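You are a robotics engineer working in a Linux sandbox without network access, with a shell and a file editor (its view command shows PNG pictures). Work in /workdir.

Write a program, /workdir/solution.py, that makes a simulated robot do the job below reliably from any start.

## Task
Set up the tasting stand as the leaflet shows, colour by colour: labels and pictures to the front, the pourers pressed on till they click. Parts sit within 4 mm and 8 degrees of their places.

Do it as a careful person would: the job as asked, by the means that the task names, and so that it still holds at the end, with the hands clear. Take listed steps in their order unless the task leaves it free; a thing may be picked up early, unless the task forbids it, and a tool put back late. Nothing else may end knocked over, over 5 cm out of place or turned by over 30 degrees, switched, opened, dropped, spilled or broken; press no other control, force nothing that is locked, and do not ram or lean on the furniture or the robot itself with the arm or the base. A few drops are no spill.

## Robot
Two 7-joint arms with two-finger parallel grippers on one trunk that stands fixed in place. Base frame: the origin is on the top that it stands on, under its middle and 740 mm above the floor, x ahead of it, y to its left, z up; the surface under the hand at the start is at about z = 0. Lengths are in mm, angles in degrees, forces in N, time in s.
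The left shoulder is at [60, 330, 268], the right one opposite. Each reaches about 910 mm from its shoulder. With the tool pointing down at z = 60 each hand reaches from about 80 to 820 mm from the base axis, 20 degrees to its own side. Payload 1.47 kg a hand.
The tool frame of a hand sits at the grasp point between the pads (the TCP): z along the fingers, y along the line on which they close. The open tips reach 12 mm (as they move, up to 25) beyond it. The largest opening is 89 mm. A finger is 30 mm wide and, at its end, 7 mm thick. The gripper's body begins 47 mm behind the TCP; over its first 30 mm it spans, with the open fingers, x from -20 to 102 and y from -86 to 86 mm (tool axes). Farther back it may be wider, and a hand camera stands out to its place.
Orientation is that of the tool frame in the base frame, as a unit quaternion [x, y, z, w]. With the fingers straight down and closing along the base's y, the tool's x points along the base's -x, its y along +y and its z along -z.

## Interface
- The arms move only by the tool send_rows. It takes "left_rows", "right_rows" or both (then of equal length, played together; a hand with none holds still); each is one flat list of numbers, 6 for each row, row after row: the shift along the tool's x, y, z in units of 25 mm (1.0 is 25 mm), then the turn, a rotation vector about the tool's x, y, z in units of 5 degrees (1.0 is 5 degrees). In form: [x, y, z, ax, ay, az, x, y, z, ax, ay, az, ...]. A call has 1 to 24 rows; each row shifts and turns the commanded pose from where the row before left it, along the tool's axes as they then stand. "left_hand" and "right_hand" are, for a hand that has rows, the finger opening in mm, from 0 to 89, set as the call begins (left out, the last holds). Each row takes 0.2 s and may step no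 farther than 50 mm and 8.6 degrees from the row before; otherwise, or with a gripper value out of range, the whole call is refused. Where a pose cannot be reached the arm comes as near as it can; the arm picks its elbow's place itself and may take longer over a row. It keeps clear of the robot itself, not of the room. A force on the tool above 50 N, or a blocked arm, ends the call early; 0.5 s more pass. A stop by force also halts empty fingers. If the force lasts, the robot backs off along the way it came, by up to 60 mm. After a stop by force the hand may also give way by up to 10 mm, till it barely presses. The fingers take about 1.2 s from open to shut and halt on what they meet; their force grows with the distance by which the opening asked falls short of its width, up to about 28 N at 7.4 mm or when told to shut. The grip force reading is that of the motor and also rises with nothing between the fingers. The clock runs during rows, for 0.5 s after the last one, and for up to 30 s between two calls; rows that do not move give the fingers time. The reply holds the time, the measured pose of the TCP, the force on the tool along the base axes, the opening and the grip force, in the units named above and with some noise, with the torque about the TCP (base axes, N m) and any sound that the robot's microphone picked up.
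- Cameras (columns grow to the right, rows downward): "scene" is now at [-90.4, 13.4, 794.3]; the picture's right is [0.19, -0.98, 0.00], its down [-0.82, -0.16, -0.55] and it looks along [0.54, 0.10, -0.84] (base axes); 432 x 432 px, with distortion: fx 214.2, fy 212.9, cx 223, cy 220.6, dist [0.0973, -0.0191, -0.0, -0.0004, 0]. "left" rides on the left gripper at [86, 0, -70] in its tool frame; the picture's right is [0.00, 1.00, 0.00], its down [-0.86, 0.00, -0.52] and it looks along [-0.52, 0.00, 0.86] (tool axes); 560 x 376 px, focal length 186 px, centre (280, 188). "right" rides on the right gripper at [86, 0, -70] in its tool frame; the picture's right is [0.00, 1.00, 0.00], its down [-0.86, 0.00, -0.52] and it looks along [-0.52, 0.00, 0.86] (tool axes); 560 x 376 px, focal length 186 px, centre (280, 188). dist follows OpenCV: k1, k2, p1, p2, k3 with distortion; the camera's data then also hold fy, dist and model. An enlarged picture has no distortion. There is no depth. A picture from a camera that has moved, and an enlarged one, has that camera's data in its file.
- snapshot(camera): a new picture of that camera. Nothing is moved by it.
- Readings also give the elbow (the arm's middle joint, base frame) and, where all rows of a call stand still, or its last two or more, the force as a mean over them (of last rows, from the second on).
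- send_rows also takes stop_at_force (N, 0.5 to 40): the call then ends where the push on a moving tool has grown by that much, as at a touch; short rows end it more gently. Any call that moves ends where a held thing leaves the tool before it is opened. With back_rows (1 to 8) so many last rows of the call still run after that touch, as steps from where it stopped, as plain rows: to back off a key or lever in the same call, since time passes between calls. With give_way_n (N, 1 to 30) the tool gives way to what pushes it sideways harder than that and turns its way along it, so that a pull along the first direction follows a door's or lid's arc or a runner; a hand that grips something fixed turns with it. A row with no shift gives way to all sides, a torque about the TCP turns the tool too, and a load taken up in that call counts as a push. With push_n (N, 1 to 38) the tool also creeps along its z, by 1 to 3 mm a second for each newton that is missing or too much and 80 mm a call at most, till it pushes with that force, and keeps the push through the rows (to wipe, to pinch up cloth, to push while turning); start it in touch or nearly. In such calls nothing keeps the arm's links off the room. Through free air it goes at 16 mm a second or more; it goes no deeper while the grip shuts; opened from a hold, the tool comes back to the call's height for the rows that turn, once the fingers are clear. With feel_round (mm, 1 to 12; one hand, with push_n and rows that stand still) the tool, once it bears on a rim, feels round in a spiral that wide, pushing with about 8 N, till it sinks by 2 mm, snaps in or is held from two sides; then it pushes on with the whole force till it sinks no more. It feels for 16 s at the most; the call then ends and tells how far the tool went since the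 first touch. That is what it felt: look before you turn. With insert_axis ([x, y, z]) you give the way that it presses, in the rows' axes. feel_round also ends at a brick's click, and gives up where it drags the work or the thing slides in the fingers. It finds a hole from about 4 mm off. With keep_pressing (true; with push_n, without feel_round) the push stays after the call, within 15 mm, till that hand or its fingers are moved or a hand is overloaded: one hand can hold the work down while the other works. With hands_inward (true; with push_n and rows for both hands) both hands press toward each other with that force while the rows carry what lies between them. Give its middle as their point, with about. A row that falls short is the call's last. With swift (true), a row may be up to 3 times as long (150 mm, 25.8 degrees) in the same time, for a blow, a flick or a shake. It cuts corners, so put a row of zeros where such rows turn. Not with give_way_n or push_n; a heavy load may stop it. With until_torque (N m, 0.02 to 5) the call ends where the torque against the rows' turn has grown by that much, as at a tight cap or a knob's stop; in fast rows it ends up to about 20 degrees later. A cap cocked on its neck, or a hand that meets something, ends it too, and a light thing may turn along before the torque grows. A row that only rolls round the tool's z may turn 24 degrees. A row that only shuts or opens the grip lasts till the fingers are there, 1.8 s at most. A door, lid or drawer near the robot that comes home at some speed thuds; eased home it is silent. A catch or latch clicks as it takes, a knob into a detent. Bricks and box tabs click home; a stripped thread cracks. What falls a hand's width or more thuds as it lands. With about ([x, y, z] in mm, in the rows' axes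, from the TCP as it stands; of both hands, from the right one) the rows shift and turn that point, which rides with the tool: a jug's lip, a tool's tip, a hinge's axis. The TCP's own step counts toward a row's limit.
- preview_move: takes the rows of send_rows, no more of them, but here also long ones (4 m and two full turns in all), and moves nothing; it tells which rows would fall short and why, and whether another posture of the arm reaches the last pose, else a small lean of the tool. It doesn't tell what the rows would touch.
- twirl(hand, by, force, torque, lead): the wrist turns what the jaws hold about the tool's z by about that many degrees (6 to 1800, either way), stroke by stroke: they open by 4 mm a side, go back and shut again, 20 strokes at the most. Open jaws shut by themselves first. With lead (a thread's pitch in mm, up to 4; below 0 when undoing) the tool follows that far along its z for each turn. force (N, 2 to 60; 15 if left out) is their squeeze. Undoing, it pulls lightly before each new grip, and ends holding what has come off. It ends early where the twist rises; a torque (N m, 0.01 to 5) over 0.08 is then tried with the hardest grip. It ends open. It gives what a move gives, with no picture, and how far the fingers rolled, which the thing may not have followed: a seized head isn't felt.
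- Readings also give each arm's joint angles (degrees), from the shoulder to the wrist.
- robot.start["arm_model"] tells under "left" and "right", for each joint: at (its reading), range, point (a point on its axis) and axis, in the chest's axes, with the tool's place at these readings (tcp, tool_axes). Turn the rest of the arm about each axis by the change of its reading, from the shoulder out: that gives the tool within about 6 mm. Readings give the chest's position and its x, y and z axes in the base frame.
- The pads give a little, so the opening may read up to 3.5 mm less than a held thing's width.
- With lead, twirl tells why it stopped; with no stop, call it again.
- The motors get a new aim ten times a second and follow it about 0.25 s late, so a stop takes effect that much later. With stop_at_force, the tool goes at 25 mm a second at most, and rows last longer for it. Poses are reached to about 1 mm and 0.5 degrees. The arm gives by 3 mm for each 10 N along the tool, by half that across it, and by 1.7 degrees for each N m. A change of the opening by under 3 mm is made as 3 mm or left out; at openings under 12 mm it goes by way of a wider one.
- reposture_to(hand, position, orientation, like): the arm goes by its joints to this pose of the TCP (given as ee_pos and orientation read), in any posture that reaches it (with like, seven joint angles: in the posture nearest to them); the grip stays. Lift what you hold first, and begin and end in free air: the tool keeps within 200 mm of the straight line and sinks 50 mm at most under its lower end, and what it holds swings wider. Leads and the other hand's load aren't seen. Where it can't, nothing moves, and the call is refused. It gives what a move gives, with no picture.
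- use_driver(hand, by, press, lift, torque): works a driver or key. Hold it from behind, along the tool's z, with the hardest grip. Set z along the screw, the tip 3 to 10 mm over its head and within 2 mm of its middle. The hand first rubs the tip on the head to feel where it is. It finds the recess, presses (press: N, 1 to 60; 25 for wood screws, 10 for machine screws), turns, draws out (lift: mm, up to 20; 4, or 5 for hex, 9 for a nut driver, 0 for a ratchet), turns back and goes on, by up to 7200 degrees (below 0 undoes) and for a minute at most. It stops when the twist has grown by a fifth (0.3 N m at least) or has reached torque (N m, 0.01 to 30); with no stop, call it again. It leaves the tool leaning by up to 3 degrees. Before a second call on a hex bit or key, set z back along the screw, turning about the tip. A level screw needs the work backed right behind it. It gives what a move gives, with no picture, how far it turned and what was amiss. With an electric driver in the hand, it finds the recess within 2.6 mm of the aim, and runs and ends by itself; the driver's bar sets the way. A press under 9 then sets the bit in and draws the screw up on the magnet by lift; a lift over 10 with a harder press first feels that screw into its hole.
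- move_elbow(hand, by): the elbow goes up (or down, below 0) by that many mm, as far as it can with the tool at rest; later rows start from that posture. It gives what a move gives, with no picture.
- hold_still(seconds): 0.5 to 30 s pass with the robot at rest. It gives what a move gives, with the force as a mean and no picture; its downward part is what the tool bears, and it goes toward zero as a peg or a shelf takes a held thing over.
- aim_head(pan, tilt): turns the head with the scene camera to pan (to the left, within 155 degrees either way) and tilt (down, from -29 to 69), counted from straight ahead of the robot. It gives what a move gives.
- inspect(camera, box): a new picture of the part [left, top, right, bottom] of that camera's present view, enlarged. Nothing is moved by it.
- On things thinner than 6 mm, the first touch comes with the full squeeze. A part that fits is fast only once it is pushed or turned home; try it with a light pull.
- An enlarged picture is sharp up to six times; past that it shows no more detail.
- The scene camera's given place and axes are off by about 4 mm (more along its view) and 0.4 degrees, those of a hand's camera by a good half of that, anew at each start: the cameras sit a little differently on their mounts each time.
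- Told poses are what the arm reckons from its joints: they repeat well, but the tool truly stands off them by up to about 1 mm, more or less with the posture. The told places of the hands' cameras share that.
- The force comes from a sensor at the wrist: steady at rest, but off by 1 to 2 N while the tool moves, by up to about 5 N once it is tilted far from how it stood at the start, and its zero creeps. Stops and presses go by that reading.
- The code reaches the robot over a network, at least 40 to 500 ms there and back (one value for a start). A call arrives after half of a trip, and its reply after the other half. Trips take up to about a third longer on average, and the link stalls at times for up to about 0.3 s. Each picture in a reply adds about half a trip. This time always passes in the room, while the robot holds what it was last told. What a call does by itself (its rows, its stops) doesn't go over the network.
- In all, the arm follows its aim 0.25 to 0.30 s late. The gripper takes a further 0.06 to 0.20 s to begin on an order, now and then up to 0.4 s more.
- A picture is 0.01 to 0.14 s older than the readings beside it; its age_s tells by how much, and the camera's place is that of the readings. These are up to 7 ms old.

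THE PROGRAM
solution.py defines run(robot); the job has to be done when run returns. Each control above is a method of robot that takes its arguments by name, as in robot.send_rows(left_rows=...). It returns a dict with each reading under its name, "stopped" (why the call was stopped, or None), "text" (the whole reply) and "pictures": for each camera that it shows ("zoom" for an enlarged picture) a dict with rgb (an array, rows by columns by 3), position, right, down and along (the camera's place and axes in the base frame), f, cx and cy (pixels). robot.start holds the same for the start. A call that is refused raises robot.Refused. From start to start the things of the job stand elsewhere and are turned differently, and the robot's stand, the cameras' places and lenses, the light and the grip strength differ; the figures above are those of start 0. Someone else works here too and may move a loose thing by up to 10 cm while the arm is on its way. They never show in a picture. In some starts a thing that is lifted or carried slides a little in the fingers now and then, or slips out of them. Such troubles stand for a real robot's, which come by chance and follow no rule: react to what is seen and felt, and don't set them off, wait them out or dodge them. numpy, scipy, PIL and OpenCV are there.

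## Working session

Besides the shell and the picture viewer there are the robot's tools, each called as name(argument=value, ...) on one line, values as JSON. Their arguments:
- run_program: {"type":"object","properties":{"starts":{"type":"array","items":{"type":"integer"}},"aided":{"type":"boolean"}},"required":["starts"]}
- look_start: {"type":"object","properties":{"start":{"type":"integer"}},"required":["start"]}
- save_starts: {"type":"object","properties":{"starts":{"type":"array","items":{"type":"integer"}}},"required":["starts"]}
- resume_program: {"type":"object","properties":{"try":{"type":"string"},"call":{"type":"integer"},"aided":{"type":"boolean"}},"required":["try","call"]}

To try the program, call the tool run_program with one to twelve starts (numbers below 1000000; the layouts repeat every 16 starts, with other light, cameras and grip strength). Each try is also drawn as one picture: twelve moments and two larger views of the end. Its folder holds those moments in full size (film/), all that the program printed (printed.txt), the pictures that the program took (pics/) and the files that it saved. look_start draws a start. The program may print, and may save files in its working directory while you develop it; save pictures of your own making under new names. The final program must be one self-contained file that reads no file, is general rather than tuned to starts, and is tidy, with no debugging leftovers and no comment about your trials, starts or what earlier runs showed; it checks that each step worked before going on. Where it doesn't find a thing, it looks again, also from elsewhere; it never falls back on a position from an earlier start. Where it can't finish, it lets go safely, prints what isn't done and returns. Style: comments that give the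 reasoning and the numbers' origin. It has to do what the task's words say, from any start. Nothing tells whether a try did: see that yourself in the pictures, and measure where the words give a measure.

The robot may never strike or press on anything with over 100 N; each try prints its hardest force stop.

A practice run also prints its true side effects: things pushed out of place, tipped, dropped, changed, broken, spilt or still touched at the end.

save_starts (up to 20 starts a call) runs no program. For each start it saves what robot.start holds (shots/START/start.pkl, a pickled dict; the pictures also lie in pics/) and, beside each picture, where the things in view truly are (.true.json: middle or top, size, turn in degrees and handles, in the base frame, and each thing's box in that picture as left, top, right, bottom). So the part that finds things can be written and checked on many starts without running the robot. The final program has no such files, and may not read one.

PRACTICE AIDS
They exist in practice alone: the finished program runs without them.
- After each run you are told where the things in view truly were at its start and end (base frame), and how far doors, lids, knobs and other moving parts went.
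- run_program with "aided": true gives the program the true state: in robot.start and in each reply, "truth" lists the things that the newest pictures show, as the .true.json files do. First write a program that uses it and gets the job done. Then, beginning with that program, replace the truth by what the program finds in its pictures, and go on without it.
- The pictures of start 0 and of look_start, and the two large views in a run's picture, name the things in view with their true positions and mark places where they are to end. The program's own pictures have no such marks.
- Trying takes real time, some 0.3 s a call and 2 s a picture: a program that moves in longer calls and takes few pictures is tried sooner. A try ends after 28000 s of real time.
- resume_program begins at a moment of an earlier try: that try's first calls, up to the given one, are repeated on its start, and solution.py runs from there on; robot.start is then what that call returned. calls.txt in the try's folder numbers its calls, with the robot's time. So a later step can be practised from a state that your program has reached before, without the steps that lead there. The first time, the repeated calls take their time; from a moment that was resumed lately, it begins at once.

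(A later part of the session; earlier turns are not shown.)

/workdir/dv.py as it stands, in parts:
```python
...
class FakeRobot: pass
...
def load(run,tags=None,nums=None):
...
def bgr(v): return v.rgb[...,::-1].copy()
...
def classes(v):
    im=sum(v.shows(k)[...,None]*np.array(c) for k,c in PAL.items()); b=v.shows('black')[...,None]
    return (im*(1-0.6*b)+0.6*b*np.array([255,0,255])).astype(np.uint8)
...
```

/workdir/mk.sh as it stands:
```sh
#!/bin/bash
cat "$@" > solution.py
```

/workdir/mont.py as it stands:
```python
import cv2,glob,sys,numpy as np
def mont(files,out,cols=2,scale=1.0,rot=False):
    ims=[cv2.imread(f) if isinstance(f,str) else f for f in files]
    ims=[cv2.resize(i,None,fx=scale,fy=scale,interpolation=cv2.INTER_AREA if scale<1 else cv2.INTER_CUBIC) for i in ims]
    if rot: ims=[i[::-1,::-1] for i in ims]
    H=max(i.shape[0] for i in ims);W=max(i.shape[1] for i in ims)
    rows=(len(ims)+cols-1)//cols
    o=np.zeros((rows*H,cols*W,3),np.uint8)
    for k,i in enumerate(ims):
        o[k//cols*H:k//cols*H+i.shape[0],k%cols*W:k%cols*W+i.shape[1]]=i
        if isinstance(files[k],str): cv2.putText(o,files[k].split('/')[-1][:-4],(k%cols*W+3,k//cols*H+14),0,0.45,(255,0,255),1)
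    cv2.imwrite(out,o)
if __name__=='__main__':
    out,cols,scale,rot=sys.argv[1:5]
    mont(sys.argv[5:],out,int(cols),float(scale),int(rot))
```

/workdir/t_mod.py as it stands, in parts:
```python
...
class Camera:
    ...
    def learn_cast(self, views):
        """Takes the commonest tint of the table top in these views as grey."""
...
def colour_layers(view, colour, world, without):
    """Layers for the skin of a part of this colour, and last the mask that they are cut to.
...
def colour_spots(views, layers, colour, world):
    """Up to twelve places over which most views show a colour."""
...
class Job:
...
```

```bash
        tiles = np.array([part.middle for part in world.parts
                          if isinstance(part, Tile) and part.pose is not None]).reshape(-1, 3)
        world.rack = min((board @ spin("z", turn) for board in world.boards for turn in (0, 180)),
                         key=lambda rack: length(carry(inverse(rack), tiles)[:, :2] - RAILS.mean(0)).sum())
        world.surveyed = True
        for arm in (self.right, self.left):
            self.calibrate(arm, views)

    # ......................................................................... looking

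    def lose(self, part, why):
        part.last_place, part.pose, part.column = part.middle, None, None
        return Setback(f"the {part} {why}")

    def search(self):
        """Looks for the missing parts: where they were last, then all over the table."""
        world, body = self.world, self.body
        for part in world.parts:
            if part.pose is None and part.last_place is not None:
                place, part.last_place = part.last_place * (1, 1, 0), None
                arms = [body.working, body.other(body.working)]
                views = [body.look_from(arms, place, heading(arms[0].shoulder - place) + turn, 62, 330).wide_view()
                         for turn in (90, 0, -90)]
                find_parts(views, world, [part for part in world.parts if part.pose is None])
        for arm in body.arms:
            missing = [part for part in world.parts if part.pose is None]
            if missing:
                find_parts(self.look_over_table(arm), world, missing)

    def look_at(self, part, arm, direction, slope):
        camera = self.body.look_from([arm, self.body.other(arm)], part.middle, direction, slope,
                                     130 + 0.6 * part.height)
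        return camera.close_view(np.concatenate(part.pieces(22)))

    def study(self, part, arm):
        """Finds a part's exact pose, and its front, from two opposite sides."""
        world = self.world
        sides = heading(part.pose[:, 1]) + np.array([0, 180])
        if part.upright:
            sides = sides[0] + 40 + np.arange(0, 360, part.symmetry or 10)
        side = sides[np.abs(wrap(sides - heading(arm.shoulder - part.middle) - 90)).argmin()]
        views = [self.look_at(part, arm, side + turn, 50 if part.upright else 58) for turn in (0, 180)]
        layers = [colour_layers(view, part.colour, world, [part]) for view in views]
        pose, merit = pin_down(part, views, layers, world, part.middle)
        log('study', part, round(merit, 2), part.debug)
        if merit < GOOD_FIT:
            raise self.lose(part, "is not where it was")
        part.pose = pose
        if part.upright and part.label is not None:
            self.find_front(part, arm, views)
        return views

    def find_front(self, part, arm, views):
        """Turns the part's pose till its -y side is the printed one."""
        poses = part.pose @ spin("z", np.arange(0, 360, part.symmetry))
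        untried = list(range(len(poses)))
        while True:
            prints = [print_on(part, pose, views, self.world.screens([part])) for pose in poses]
            log('prints', prints)
            best = np.argmax([amount or 0 for amount in prints])
            if (prints[best] or 0) > PRINTED:
                part.pose = poses[best]
                return
            if not untried:
                raise Setback(f"the front of the {part} doesn't show")
            side = max(untried, key=lambda side: prints[side] or 1)
            untried.remove(side)
            views.append(self.look_at(part, arm, heading(-poses[side][:, 1]), 42))

    # .......................................................................... handling

    def take(self, part, plan, views):
        arm, camera, screens = plan.arm, self.body.cameras[plan.arm], self.world.screens([part])
        arm.set_fingers(plan.opening)
        self.body.travel(arm, plan.posture)
        view = camera.close_view(np.concatenate(part.pieces(15)))
        pose, share = fit_part(part, [view], part.pose, screens, (2, 2, 0.5, 0, 0, 2), (4, 2))
        log('hover', round(share, 2), untwist(inverse(part.pose) @ pose).round(1))
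        if share < 0.25 or length(pose[:3, 3] - part.pose[:3, 3]) > 3:
            raise self.lose(part, "has moved")
        views = [view] + [other for other in views if other.camera is camera]
        part.pose, _ = fit_part(part, views, part.pose, screens,
                                (1, 1, 0.5, 0, 0, 2) if part.upright else (1, 1, 1, 2, 2, 2), (2, 2))
        pick = part.pose @ plan.grasp
        arm.slide(raised(pick, plan.rise - 15))
        reply = arm.slide(pick, step=5, stop_at_force=7)
        if reply["stopped"] and length(arm.tool[:3, 3] - pick[:3, 3]) > 3:
            raise Setback(f"the fingers met something on their way to the {part}")
        arm.set_fingers(max(plan.width - 9, 0))
        if not -5 < arm.opening - plan.width < 2.5:
            arm.set_fingers(plan.opening)
            raise self.lose(part, "was not between the fingers")
        # Shutting has squared the part up between the pads; its other errors remain.
        error = untwist(inverse(arm.tool) @ pick) * (1, 0, 1, 0, 1, 0)
        arm.load, arm.hold = part, twist(error) @ inverse(plan.grasp)
        arm.slide(raised(arm.tool, plan.rise), step=12)
        self.check_held(arm, plan)

    def check_held(self, arm, plan):
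        part = arm.load
        part.pose = arm.tool @ arm.hold
        if arm.opening < plan.width - 6:
            arm.load = None
            raise self.lose(part, "has slipped out of the fingers")

    def bring(self, part, plan):
        """Carries the part over its goal, and looks how it sits in the fingers there."""
        arm = plan.arm
        place = plan.goal @ inverse(arm.hold)
        posture, cost = arm.reach(self.body.obstacles(arm), [raised(place, HOVER), place])
        if cost == np.inf:
            raise Setback(f"the place for the {part} is out of reach")
        self.body.travel(arm, posture)
        self.check_held(arm, plan)
        view = self.body.cameras[arm].close_view(np.concatenate(part.pieces(10)))
        pose, share = fit_part(part, [view], part.pose, [], (0.6, 0.3, 0.6, 0, 1, 0), (3, 2), arm.tool)
        pose2, share2 = fit_part(part, [view], part.pose, [], (5, 0.3, 5, 0, 8, 0), (8, 4, 2), arm.tool)
        log('inhand', round(share, 2), untwist(inverse(part.pose) @ pose).round(1), round(share2, 2), untwist(inverse(part.pose) @ pose2).round(1))

    def let_go(self, arm, plan):
        part, arm.load = arm.load, None
        part.pose = arm.tool @ arm.hold
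        arm.set_fingers(plan.width + RELEASE)
        arm.slide(raised(arm.tool, HOVER + 15), step=15)

    def lower(self, arm, goal, depth):
        """Lowers the load till it touches. Returns how far over its goal it has stopped."""
        place = goal @ inverse(arm.hold)
        arm.slide(raised(place, depth + 6), step=15)
        arm.slide(raised(place, depth + 4))
        arm.slide(raised(place, -4), step=1.5, stop_at_force=4)
        return (arm.tool @ arm.hold)[2, 3] - goal[2, 3]

    def set_down(self, part, plan):
        self.bring(part, plan)
        log('short', self.lower(plan.arm, plan.goal, 4))
        self.let_go(plan.arm, plan)
        part.pose = plan.goal

    def set_in(self, part, plan, colour):
        world, arm, camera = self.world, plan.arm, self.body.cameras[plan.arm]
        turn = inverse(world.seat(part, colour)) @ plan.goal
        self.bring(part, plan)
        view = camera.close_view(carry(plan.goal, oblong(85, 70, STAND_TOP - part.seat[1])))
        pose, share = fit_stand([view], world.stand, world.screens()[1:])
        log('stand', round(share, 2), untwist(inverse(world.stand) @ pose).round(1))
        world.move_stand(pose)
        goal = world.seat(part, colour) @ turn
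        if isinstance(part, Pourer):
            bottle = world.seated(Bottle, colour)
            view = camera.close_view(bottle.pieces(15)[1])
            pose, share = fit_part(bottle, [view], bottle.pose, world.screens([bottle]),
                                   (1.5, 1.5, 0, 0, 0, 2), (3, 2))
            log('neck', round(share, 2), untwist(inverse(bottle.pose) @ pose).round(1))
            goal[:2, 3] = pose[:2, 3]
        log('short', self.lower(arm, goal, part.depth))
        if isinstance(part, Pourer):
            reply = arm.send(np.zeros((10, 6)), push_n=36)
            log(reply['text'][:900])
            log('pressed', (arm.tool @ arm.hold)[2, 3] - goal[2, 3])
        self.let_go(arm, plan)
        view = camera.close_view(np.concatenate(part.pieces(12)))
        part.pose, share = fit_part(part, [view], goal, world.screens([part]), (2, 2, 1, 0, 0, 3), (3, 2))
        log('placed', round(share, 2), untwist(inverse(world.seat(part, colour)) @ part.pose).round(1))
        part.column = colour

    # ............................................................................ the steps

    def column_for(self, part):
        if not isinstance(part, Pourer):
            return part.colour
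        return next(colour for colour in self.world.columns
                    if self.world.seated(Bottle, colour) and not self.world.seated(Pourer, colour))

    def plan(self, part):
        """The next transfer for a part, and whether that one seats it."""
        if part.upright:
            goals = self.world.seat(part, self.column_for(part)) @ (ALL_ROUND[:1] if part.symmetry else ALL_ROUND)
            plan = plan_transfer(self.body, part, goals, np.zeros(len(goals)))
            if plan:
                return plan, True
        for tip in (np.eye(4),) if part.upright else (np.eye(4), part.rests[0]):
            plan = plan_transfer(self.body, part, *bare_goals(self.world, part, tip))
            if plan:
                return plan, False
        raise Setback(f"no hand can get at the {part}")

    def advance(self, part):
        """Takes a part once: into its seat if it can, else to where it is easier to take."""
        views = self.study(part, self.plan(part)[0].arm)
        plan, seats_it = self.plan(part)
        self.take(part, plan, views)
        if seats_it:
            self.set_in(part, plan, self.column_for(part))
        else:
            self.set_down(part, plan)

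    def recover(self):
        arm = self.body.working
        if arm and arm.tool[2, 3] < 200:
            arm.slide(raised(arm.tool, 70))

    def do_step(self, kind):
        for _ in range(14):
            if any(part.pose is None for part in self.world.parts):
                self.search()
            todo = [part for part in self.world.parts
                    if isinstance(part, kind) and not part.column and part.pose is not None
                    and part.failures < 2]
            if not todo:
                return
            part = min(todo, key=lambda part: (part.failures, not part.upright))
            try:
                self.advance(part)
            except Setback as setback:
                print(setback)
                part.failures += 1
                self.recover()


''')
EOF
cat > dev1.py <<'EOF'
def truth_near(p):
    c=[t for t in NOW if t['name'].startswith(p.colour) and t['name'].endswith(p.kind)]
    return min(c,key=lambda t:length(p.middle-t['centre'])) if c else None
NOW=[]
_call1=Link.call
def call1(self,control,**a):
    r=_call1(self,control,**a)
    if r.get('truth'): NOW[:]=r['truth']
    t=r.get('text','')
    for l in t.split('\n'):
        if any(k in l.lower() for k in('sound','click','thud','heard','microphone')): log('   >>',l[:200])
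    return r
Link.call=call1
def vs(p):
    t=truth_near(p) if p.pose is not None else None
    return 'err %s tilt %d/%d yaw %.0f/%.0f'%((p.middle-t['centre']).round(1),lean(p.pose),t['tilt'],xyy(p.pose)[2],t['yaw']) if t else ''
def wrapm(name,before=None,after=None):
    f=getattr(Job,name)
    def g(self,*a,**k):
        old=TAG[0]; TAG[0]=name+' '+' '.join(str(x) for x in a if isinstance(x,Part))
        if before: before(self,*a)
        try: r=f(self,*a,**k)
        except Setback as e: log('SETBACK in',name,e); raise
        finally: TAG[0]=old
        if after: after(self,r,*a)
        return r
    setattr(Job,name,g)
def state(job):
    w=job.world
    return dict(world={k:v for k,v in w.__dict__.items() if k!='parts'},parts=[(type(p).__name__,p.__dict__) for p in w.parts],cams=[(c.seat,c.cast) for c in job.body.cameras.values()],working=job.body.working and job.body.working.side)
def save_state(job,*a): pickle.dump(state(job),open('views/state%04d.pk'%NC[0],'wb'))
def plan_str(part,plan):
    g=plan.grasp; return '%s cost %.1f w %d open %d tilt %.0f tcp %s goal %s lean %d'%(plan.arm.side,plan.cost,plan.width,plan.opening,180-lean(g),g[:3,3].round(),plan.goal[:3,3].round(),lean(plan.goal))
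for n in('find_surroundings','look_over_table','calibrate','search'): wrapm(n)
wrapm('advance',lambda j,p:(save_state(j),log('=== advance',p,'call',NC[0],'cpu %d'%time.process_time())))
wrapm('study',None,lambda j,r,p,a:log('  studied',vs(p)))
wrapm('take',lambda j,p,pl,v:(save_state(j),log('  plan',plan_str(p,pl))))
wrapm('bring',None,lambda j,r,p,pl:log('  held',vs(p)))
wrapm('set_in',None,lambda j,r,p,pl,c:log('  set',vs(p)))
wrapm('survey',None,save_state)
EOF
cat > e3.py <<'EOF'
_fp=find_parts
def find_parts(views,world,wanted):
    _fp(views,world,wanted); o=[]
    if len(wanted)<16: return
    T=[t for t in TRUTH.values() if true_part(t)]
    for p in wanted:
        c=[t for t in T if t['name'].startswith(p.colour) and t['name'].endswith(p.kind) and p.pose is not None and length(p.middle-t['centre'])<10 and abs(lean(p.pose)-t['tilt'])<20]
        if c: T.remove(c[0])
        else: o.append(p)
    for p in o:
        t=[t for t in T if t['name'].startswith(p.colour) and t['name'].endswith(p.kind)][0]; T.remove(t)
        print('MISFOUND',p,t['centre'],t['tilt'],p.pose is not None and (p.middle.round(),round(lean(p.pose)))); p.pose=true_part(t).pose
def run(robot):
    job=Job(robot); job.find_surroundings(); job.survey()
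    for kind in (Bottle,Pourer,Cup,Tile): job.do_step(kind)
    print(job.body.link.readings['clock'],time.process_time())
EOF
cat > t7.py <<'EOF'
from dv import *
import t_mod,sys
t_mod.log=lambda*a:None
for s in map(int,sys.argv[1:]):
    V,c=calibrated(s,['survey']); r=FakeRobot(); r.start=V[-1].arm.link.readings; job=Job(r); w=job.world
    w.room,w.stand,w.boards,w.leaflet=c['room2'],c['stand'],c['boards'],c['leaflet']; w.surveyed=True; w.doubt=8
    w.columns=read_columns(V,w.stand); t=time.time(); find_parts(V,w,w.parts); print(s,list(w.columns),time.time()-t); T=all_truth(s)
    tiles = np.array([p.middle for p in w.parts if isinstance(p, Tile) and p.pose is not None]).reshape(-1, 3)
    w.rack = min((b @ spin("z", turn) for b in w.boards for turn in (0, 180)),key=lambda rack: length(carry(inverse(rack), tiles)[:, :2] - RAILS.mean(0)).sum())
    for p in w.parts:
        if p.pose is None: print(p,'missing'); continue
        tr=truth_of(p,T); t=time.time()
        try: pl,_=job.plan(p); g=pl.grasp; o='%s %.1f w%d o%d tilt %.0f %s -> %s lean %d'%(pl.arm.side,pl.cost,pl.width,pl.opening,180-lean(g),g[:3,3].round(),pl.goal[:2,3].round(),lean(pl.goal))
        except Setback as e: o=e
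        except StopIteration: o=''
        print(p,'err %d'%(length(p.middle-tr['centre']) if tr else -1),'lean %d'%lean(p.pose),np.round(p.debug[1:],2),o,'%.1fs'%(time.time()-t))
        if o!='': col=job.column_for(p); p.pose=w.seat(p,col); p.column=col
EOF
./b.sh; python3 t7.py 0
```

```text
0 ['yellow', 'orange', 'green', 'blue'] 52.02456879615784
yellow bottle err 2 lean 90 [0.65 0.54] left 6.0 w36 o44 tilt 90 [-36.   0.  -2.] -> [255. 572.] lean 90 0.9s
orange bottle err 777 lean 0 [0.33 0.11] left 1.5 w36 o54 tilt 8 [ 3. -0. 86.] -> [470. 170.] lean 0 0.3s
green bottle err 0 lean 0 [0.7  0.44] left 1.4 w36 o54 tilt 0 [ 0. -0. 86.] -> [477. 101.] lean 0 0.3s
blue bottle err 1 lean 90 [0.73 0.86] no hand can get at the blue bottle 0.6s
yellow cup err 0 lean 0 [0.71 0.46] left 1.6 w39 o57 tilt 8 [-0. -0. 46.] -> [403. 234.] lean 0 3.3s
orange cup err 1 lean 0 [0.72 0.4 ] right 1.5 w39 o57 tilt 8 [-0. -0. 44.] -> [410. 164.] lean 0 3.0s
green cup err 0 lean 0 [0.77 0.45] left 2.0 w39 o57 tilt 8 [-0.  0. 42.] -> [418.  94.] lean 0 4.4s
blue cup err 1 lean 0 [0.75 0.48] left 1.8 w39 o57 tilt 0 [-0.  0. 42.] -> [425.  25.] lean 0 2.4s
yellow tile err 1 lean 0 [0.82 0.82] left 1.5 w9 o27 tilt 0 [-0.  0. 64.] -> [345. 228.] lean 0 0.5s
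orange tile err 1 lean 0 [0.69 0.68] left 1.4 w9 o27 tilt 0 [-0.  0. 64.] -> [352. 158.] lean 0 0.3s
green tile err 0 lean 0 [0.88 0.79] left 1.4 w9 o27 tilt 0 [-0.  0. 64.] -> [360.  88.] lean 0 0.3s
blue tile err 0 lean 0 [0.72 0.73] left 1.9 w9 o27 tilt 8 [ 0.  0. 44.] -> [367.  19.] lean 0 0.4s
black pourer err 70 lean 0 [0.79 0.68] left 1.8 w28 o46 tilt 0 [ 0.  0. 27.] -> [463. 240.] lean 0 1.8s
black pourer err 541 lean 0 [0.64 0.41] left 2.1 w28 o46 tilt 8 [ 0.  3. 30.] -> [470. 170.] lean 0 1.5s
black pourer err 508 lean 0 [0.52 0.31] left 2.9 w28 o46 tilt 16 [-5.  9. 31.] -> [477. 101.] lean 0 1.8s
black pourer err 280 lean 88 [0.49 0.66] no hand can get at the black pourer 0.4s
```

```bash
cd /workdir && ./mk.sh t_mod.py dev0.py dev1.py e3.py
```

```text
(no output)
```

run_program(starts=[1,3], aided=true)

```text
start 1: the program crashed; ended at 142 s after 81 calls; force stops 0; side effects: none; picture: runs/013_start1/film.png
truly, at the start (base frame, mm): tasting stand middle [323.0, -92.0, 19.0], turned -63.0 degrees; yellow sample bottle middle [327.0, 279.0, 72.0], turned -77.0 degrees; yellow liqueur cup middle [253.0, 199.0, 34.0], turned 174.0 degrees; yellow picture tile middle [304.0, -455.0, 30.0], turned -69.0 degrees; orange sample bottle middle [383.0, 416.0, 18.0], turned 102.0 degrees; orange liqueur cup middle [219.0, 117.0, 34.0], turned -98.0 degrees; orange picture tile middle [338.0, -346.0, 30.0], turned -69.0 degrees; green sample bottle middle [354.0, 164.0, 72.0], turned -126.0 degrees; green liqueur cup middle [259.0, 263.0, 34.0], turned -77.0 degrees; green picture tile middle [272.0, -370.0, 30.0], turned -69.0 degrees; blue sample bottle middle [410.0, 235.0, 72.0], turned -177.0 degrees; blue liqueur cup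 middle [169.0, 245.0, 34.0], turned -167.0 degrees; blue picture tile middle [369.0, -430.0, 30.0], turned -69.0 degrees; black pourer middle [469.0, -296.0, 36.0], turned -69.0 degrees; black pourer middle [500.0, -380.0, 36.0], turned -69.0 degrees; black pourer middle [403.0, -321.0, 36.0], turned -69.0 degrees
truly, at the end (base frame, mm): tasting stand middle [323.0, -92.0, 19.0], turned -63.0 degrees; yellow sample bottle middle [327.0, 279.0, 72.0], turned -77.0 degrees; yellow liqueur cup middle [253.0, 199.0, 34.0], turned 174.0 degrees; yellow picture tile middle [304.0, -455.0, 30.0], turned -69.0 degrees; orange sample bottle middle [383.0, 416.0, 18.0], turned 102.0 degrees; orange liqueur cup middle [219.0, 117.0, 34.0], turned -98.0 degrees; orange picture tile middle [338.0, -346.0, 30.0], turned -69.0 degrees; green sample bottle middle [354.0, 164.0, 72.0], turned -126.0 degrees; green liqueur cup middle [259.0, 263.0, 34.0], turned -77.0 degrees; green picture tile middle [272.0, -370.0, 30.0], turned -69.0 degrees; blue sample bottle middle [410.0, 235.0, 72.0], turned -177.0 degrees; blue liqueur cup middle [169.0, 245.0, 34.0], turned -167.0 degrees; blue picture tile middle [369.0, -430.0, 30.0], turned -69.0 degrees; black pourer middle [469.0, -296.0, 36.0], turned -69.0 degrees; black pourer middle [500.0, -380.0, 36.0], turned -69.0 degrees; black pourer middle [403.0, -321.0, 36.0], turned -69.0 degrees
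MISFOUND blue bottle [410.0, 235.0, 72.0] 0 False
MISFOUND orange cup [219.0, 117.0, 34.0] 0 False
MISFOUND blue cup [169.0, 245.0, 34.0] 0 False
MISFOUND blue tile [369.0, -430.0, 30.0] 0 False
MISFOUND black pourer [469.0, -296.0, 36.0] 0 (array([ 814., -559.,   16.]), 90)
MISFOUND black pourer [500.0, -380.0, 36.0] 0 False
MISFOUND black pourer [403.0, -321.0, 36.0] 0 False
Traceback (most recent call last):
  File "solution.py", line 1954, in run
    for kind in (Bottle,Pourer,Cup,Tile): job.do_step(kind)
                                          ~~~~~~~~~~~^^^^^^
  File "solution.py", line 1858, in do_step
    self.advance(part)
    ~~~~~~~~~~~~^^^^^^
  File "solution.py", line 1921, in g
    try: r=f(self,*a,**k)
           ~^^^^^^^^^^^^^
  File "solution.py", line 1834, in advance
    views = self.study(part, self.plan(part)[0].arm)
  File "solution.py", line 1921, in g
    try: r=f(self,*a,**k)
           ~^^^^^^^^^^^^^
  File "solution.py", line 1694, in study
    self.find_front(part, arm, views)
    ~~~~~~~~~~~~~~~^^^^^^^^^^^^^^^^^^
  File "solution.py", line 1705, in find_front
    if (prints[best] or 0) > PRINTED:
                             ^^^^^^^
NameError: name 'PRINTED' is not defined

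start 3: the program crashed; ended at 67 s after 65 calls; force stops 0; side effects: none; picture: runs/013_start3/film.png
truly, at the start (base frame, mm): tasting stand middle [336.0, 45.0, 19.0], turned -78.0 degrees; yellow sample bottle middle [356.0, 526.0, 18.0], turned 175.0 degrees; yellow liqueur cup middle [362.0, 361.0, 34.0], turned -147.0 degrees; yellow picture tile middle [216.0, -267.0, 30.0], turned -108.0 degrees; orange sample bottle middle [563.0, 417.0, 72.0], turned 33.0 degrees; orange liqueur cup middle [241.0, 337.0, 18.0], turned 85.0 degrees; orange picture tile middle [311.0, -203.0, 30.0], turned -108.0 degrees; green sample bottle middle [468.0, 304.0, 72.0], turned -91.0 degrees; green liqueur cup middle [396.0, 431.0, 34.0], turned -88.0 degrees; green picture tile middle [245.0, -181.0, 30.0], turned -108.0 degrees; blue sample bottle middle [665.0, 271.0, 18.0], turned 169.0 degrees; blue liqueur cup middle [342.0, 263.0, 34.0], turned 11.0 degrees; blue picture tile middle [283.0, -289.0, 30.0], turned -108.0 degrees; black pourer middle [444.0, -248.0, 36.0], turned -108.0 degrees; black pourer middle [415.0, -333.0, 36.0], turned -108.0 degrees; black pourer middle [398.0, -238.0, 23.0], turned 45.0 degrees
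truly, at the end (base frame, mm): tasting stand middle [336.0, 45.0, 19.0], turned -78.0 degrees; yellow sample bottle middle [356.0, 526.0, 18.0], turned 175.0 degrees; yellow liqueur cup middle [362.0, 361.0, 34.0], turned -147.0 degrees; yellow picture tile middle [216.0, -267.0, 30.0], turned -108.0 degrees; orange sample bottle middle [563.0, 417.0, 72.0], turned 33.0 degrees; orange liqueur cup middle [241.0, 337.0, 18.0], turned 85.0 degrees; orange picture tile middle [311.0, -203.0, 30.0], turned -108.0 degrees; green sample bottle middle [468.0, 304.0, 72.0], turned -91.0 degrees; green liqueur cup middle [396.0, 431.0, 34.0], turned -88.0 degrees; green picture tile middle [245.0, -181.0, 30.0], turned -108.0 degrees; blue sample bottle middle [665.0, 271.0, 18.0], turned 169.0 degrees; blue liqueur cup middle [342.0, 263.0, 34.0], turned 11.0 degrees; blue picture tile middle [283.0, -289.0, 30.0], turned -108.0 degrees; black pourer middle [444.0, -248.0, 36.0], turned -108.0 degrees; black pourer middle [415.0, -333.0, 36.0], turned -108.0 degrees; black pourer middle [398.0, -238.0, 23.0], turned 45.0 degrees
MISFOUND blue bottle [665.0, 271.0, 18.0] 90 False
MISFOUND yellow cup [362.0, 361.0, 34.0] 0 False
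MISFOUND blue cup [342.0, 263.0, 34.0] 0 False
MISFOUND blue tile [283.0, -289.0, 30.0] 0 False
Traceback (most recent call last):
  File "solution.py", line 1953, in run
    job=Job(robot); job.find_surroundings(); job.survey()
                                             ~~~~~~~~~~^^
  File "solution.py", line 1921, in g
    try: r=f(self,*a,**k)
           ~^^^^^^^^^^^^^
  File "solution.py", line 1644, in survey
    find_parts(views, world, world.parts)
    ~~~~~~~~~~^^^^^^^^^^^^^^^^^^^^^^^^^^^
  File "solution.py", line 1950, in find_parts
    t=[t for t in T if t['name'].startswith(p.colour) and t['name'].endswith(p.kind)][0]; T.remove(t)
      ~~~~~~~~~~~~~~~~~~~~~~~~~~~~~~~~~~~~~~~~~~~~~~~~~~~~~~~~~~~~~~~~~~~~~~~~~~~~~~~^^^
IndexError: list index out of range
```

```bash
cd /workdir && wc -l src/*.py && python3 - <<'EOF'
from dv import *
V=load('013_start1',['look_over_table'])
for side in('left','right'):
    W=[v for v in V if v.side==side]; print(side,len(W),W[0].camera.cast); W[0].camera.learn_cast(W); print(W[0].camera.cast)
mont([bgr(v) for v in V]+[classes(V[i]) for i in (1,5,6)],'v/a.png',3,0.46)
EOF
head -30 runs/013_start1/log.txt | cut -c1-170
```

```text
  128 src/a_base.py
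  295 src/b_arm.py
  407 src/c_view.py
  238 src/d_world.py
  283 src/e_find.py
  140 src/f_plan.py
   88 src/g_body.py
  285 src/h_job.py
 1864 total
left 5 [ 0.07692924 -0.10772468]
[ 0.07555744 -0.11367848]
right 4 [ 0.09178227 -0.09400972]
[ 0.0881022  -0.09845164]
view 1 find_surroundings 
view 2 find_surroundings 
1 3.2 reposture_to left [314.9, 26.6, 928.3] F [0.8, 0.5, -1.6] w 88.7 0.0 [49, -7, 0, 41, 1, 65, -90] dq 1 
2 5.1 reposture_to right [452.5, -337.3, 448.6] F [0.0, -0.3, -0.3] w 88.7 0.1 [-17, -45, 5, 136, 28, 52, 143] dq 1 
view 3 find_surroundings 
4 7.8 reposture_to right [450.5, -346.1, 692.8] F [-0.2, 0.0, -0.5] w 88.7 0.2 [-24, -38, 8, 101, 24, 59, 127] dq 1 
5 10.0 reposture_to right [448.5, -398.2, 929.0] F [0.5, -0.2, -0.3] w 88.7 0.0 [-13, -8, 2, 42, 1, 65, 90] dq 3 
6 13.7 reposture_to left [456.6, 132.2, 449.0] F [0.6, 0.0, -0.6] w 88.7 0.2 [32, -32, 3, 127, -29, 51, -133] dq 1 
view 4 find_surroundings 
8 16.0 reposture_to left [408.5, 226.9, 270.8] F [-0.1, 0.0, 0.2] w 88.7 0.1 [22, -31, -1, 142, -9, 59, -142] dq 1 
view 5 look_over_table 
14 21.0 reposture_to left [166.3, 149.8, 262.7] F [0.1, -0.3, 0.0] w 88.7 0.1 [56, -63, 16, 157, -3, 80, -103] dq 1 
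view 6 look_over_table 
20 26.6 reposture_to left [299.7, 191.6, 263.3] F [0.0, -0.5, 0.3] w 88.7 0.1 [39, -28, 0, 136, -11, 86, -36] dq 1 
view 7 look_over_table 
26 33.2 reposture_to left [132.8, 109.5, 274.5] F [0.0, -0.1, 0.3] w 88.7 0.1 [41, -42, 16, 142, 16, 92, 92] dq 2 
view 8 look_over_table 
32 38.0 reposture_to left [300.9, 186.7, 271.3] F [-0.2, 0.0, -0.3] w 88.7 0.1 [26, -48, -3, 151, 9, 70, 124] dq 3 
view 9 look_over_table 
38 44.3 reposture_to left [448.4, 261.7, 929.5] F [1.4, 0.0, -0.8] w 88.7 0.0 [13, -8, -2, 42, -1, 65, 90] dq 3 
39 47.4 reposture_to right [510.3, -334.3, 267.0] F [0.1, 0.2, 0.1] w 88.7 0.0 [-8, -17, 9, 133, -4, 48, 142] dq 1 
view 10 look_over_table 
45 56.1 reposture_to right [375.5, -357.2, 262.8] F [-0.2, 0.3, 0.1] w 88.7 0.0 [-1, -35, 7, 144, -15, 68, -93] dq 2 
view 11 look_over_table 
51 61.0 reposture_to right [245.2, -376.9, 274.2] F [-0.3, 0.0, -0.2] w 88.7 0.1 [-10, -47, -5, 146, 0, 94, -54] dq 1 
view 12 look_over_table 
57 67.4 reposture_to right [368.4, -325.9, 262.9] F [-0.1, 0.0, -0.2] w 88.7 0.0 [-2, -28, -8, 138, 13, 77, 65] dq 1 
view 13 look_over_table 
63 102.2 reposture_to right [323.0, -91.6, 161.8] F [0.0, -0.1, -0.1] w 88.7 0.1 [36, -19, 0, 149, 16, 48, 93] dq 0 
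view 14 calibrate 
```

View /workdir/v/a.png

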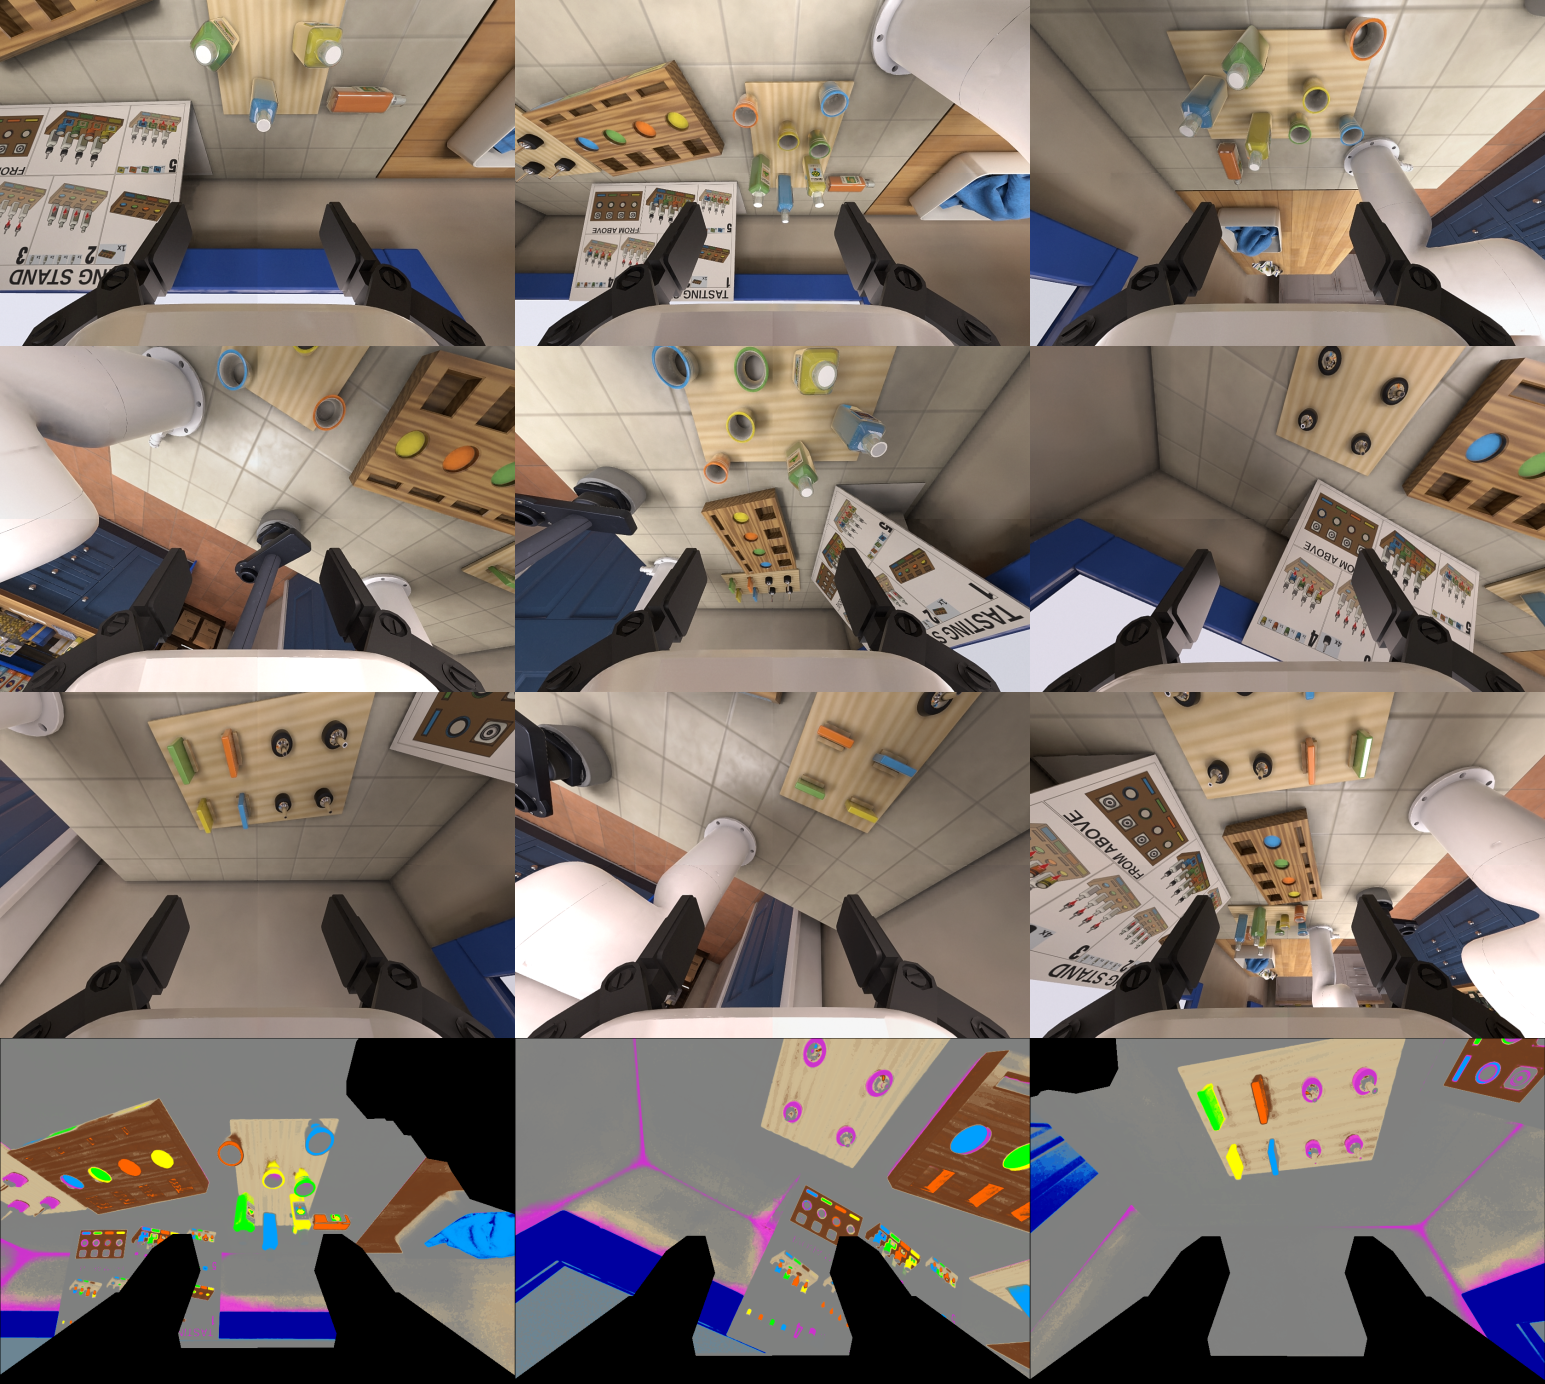

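```bash
cd /workdir && cat >> dv.py <<'EOF'
import t_mod
t_mod.log=lambda*a:None
def restore(run,call=None,readings=None):
    fs=sorted(glob.glob(f'runs/{run}/views/state*.pk')); f=fs[0] if call is None else [f for f in fs if int(f[-7:-3])<=call][-1]
    st=pickle.load(open(f,'rb')); r=FakeRobot(); r.start=st.get('readings') or pickle.load(open(f'runs/{run}/views/019.pkl','rb'))['readings']; job=Job(r)
    job.world.__dict__.update(st['world'])
    for p,(k,d) in zip(job.world.parts,st['parts']): p.__dict__.update(d)
    for c,(seat,cast) in zip(job.body.cameras.values(),st['cams']): c.seat,c.cast=seat,cast
    job.body.working={'left':job.left,'right':job.right}.get(st['working']); job.cams=st['cams']
    return job
def views_of(job,run,tags=None,nums=None):
    V=load(run,tags,nums)
    for v in V: v.camera.seat,v.camera.cast=job.cams[int(v.side=='right')]
    return V
EOF
python3 - <<'EOF'
from dv import *
run='013_start1'; job=restore(run); w=job.world; V=views_of(job,run,['look_over_table'])
for p in w.parts: p.pose=None
for col in('blue','black','orange'):
    L=[colour_layers(v,col,w,[]) for v in V]
    print(col,[s.round().astype(int).tolist() for s in colour_spots(V,L,col,w)])
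mont([np.uint8(bgr(v)*(0.3+0.7*l[-1][...,None])) for v,l in zip(V,L)],'v/a.png',3,0.3)
EOF
```

```text
blue [[40, 434, 0], [76, 352, 0], [82, 395, 0], [49, 395, 0], [-91, 296, 0], [-7, 423, 0], [-22, 386, 0], [22, 372, 0], [-102, 409, 0], [-51, 437, 0], [11, 452, 0], [-57, 394, 0]]
black [[567, -90, 0], [552, -127, 0], [583, -54, 0], [584, -21, 0], [750, -236, 0], [742, -271, 0], [537, -65, 0], [434, -393, 9], [831, -579, 0], [797, -571, 0], [545, -170, 0], [657, 120, 0]]
orange [[-168, 376, 0], [-168, 409, 0], [-103, 277, 0], [253, 24, 38], [283, -2, 38], [376, 407, 0], [-120, 380, 0], [383, 376, 0], [341, -350, 9], [384, 442, 0], [329, -57, 38], [375, 341, 0]]
```

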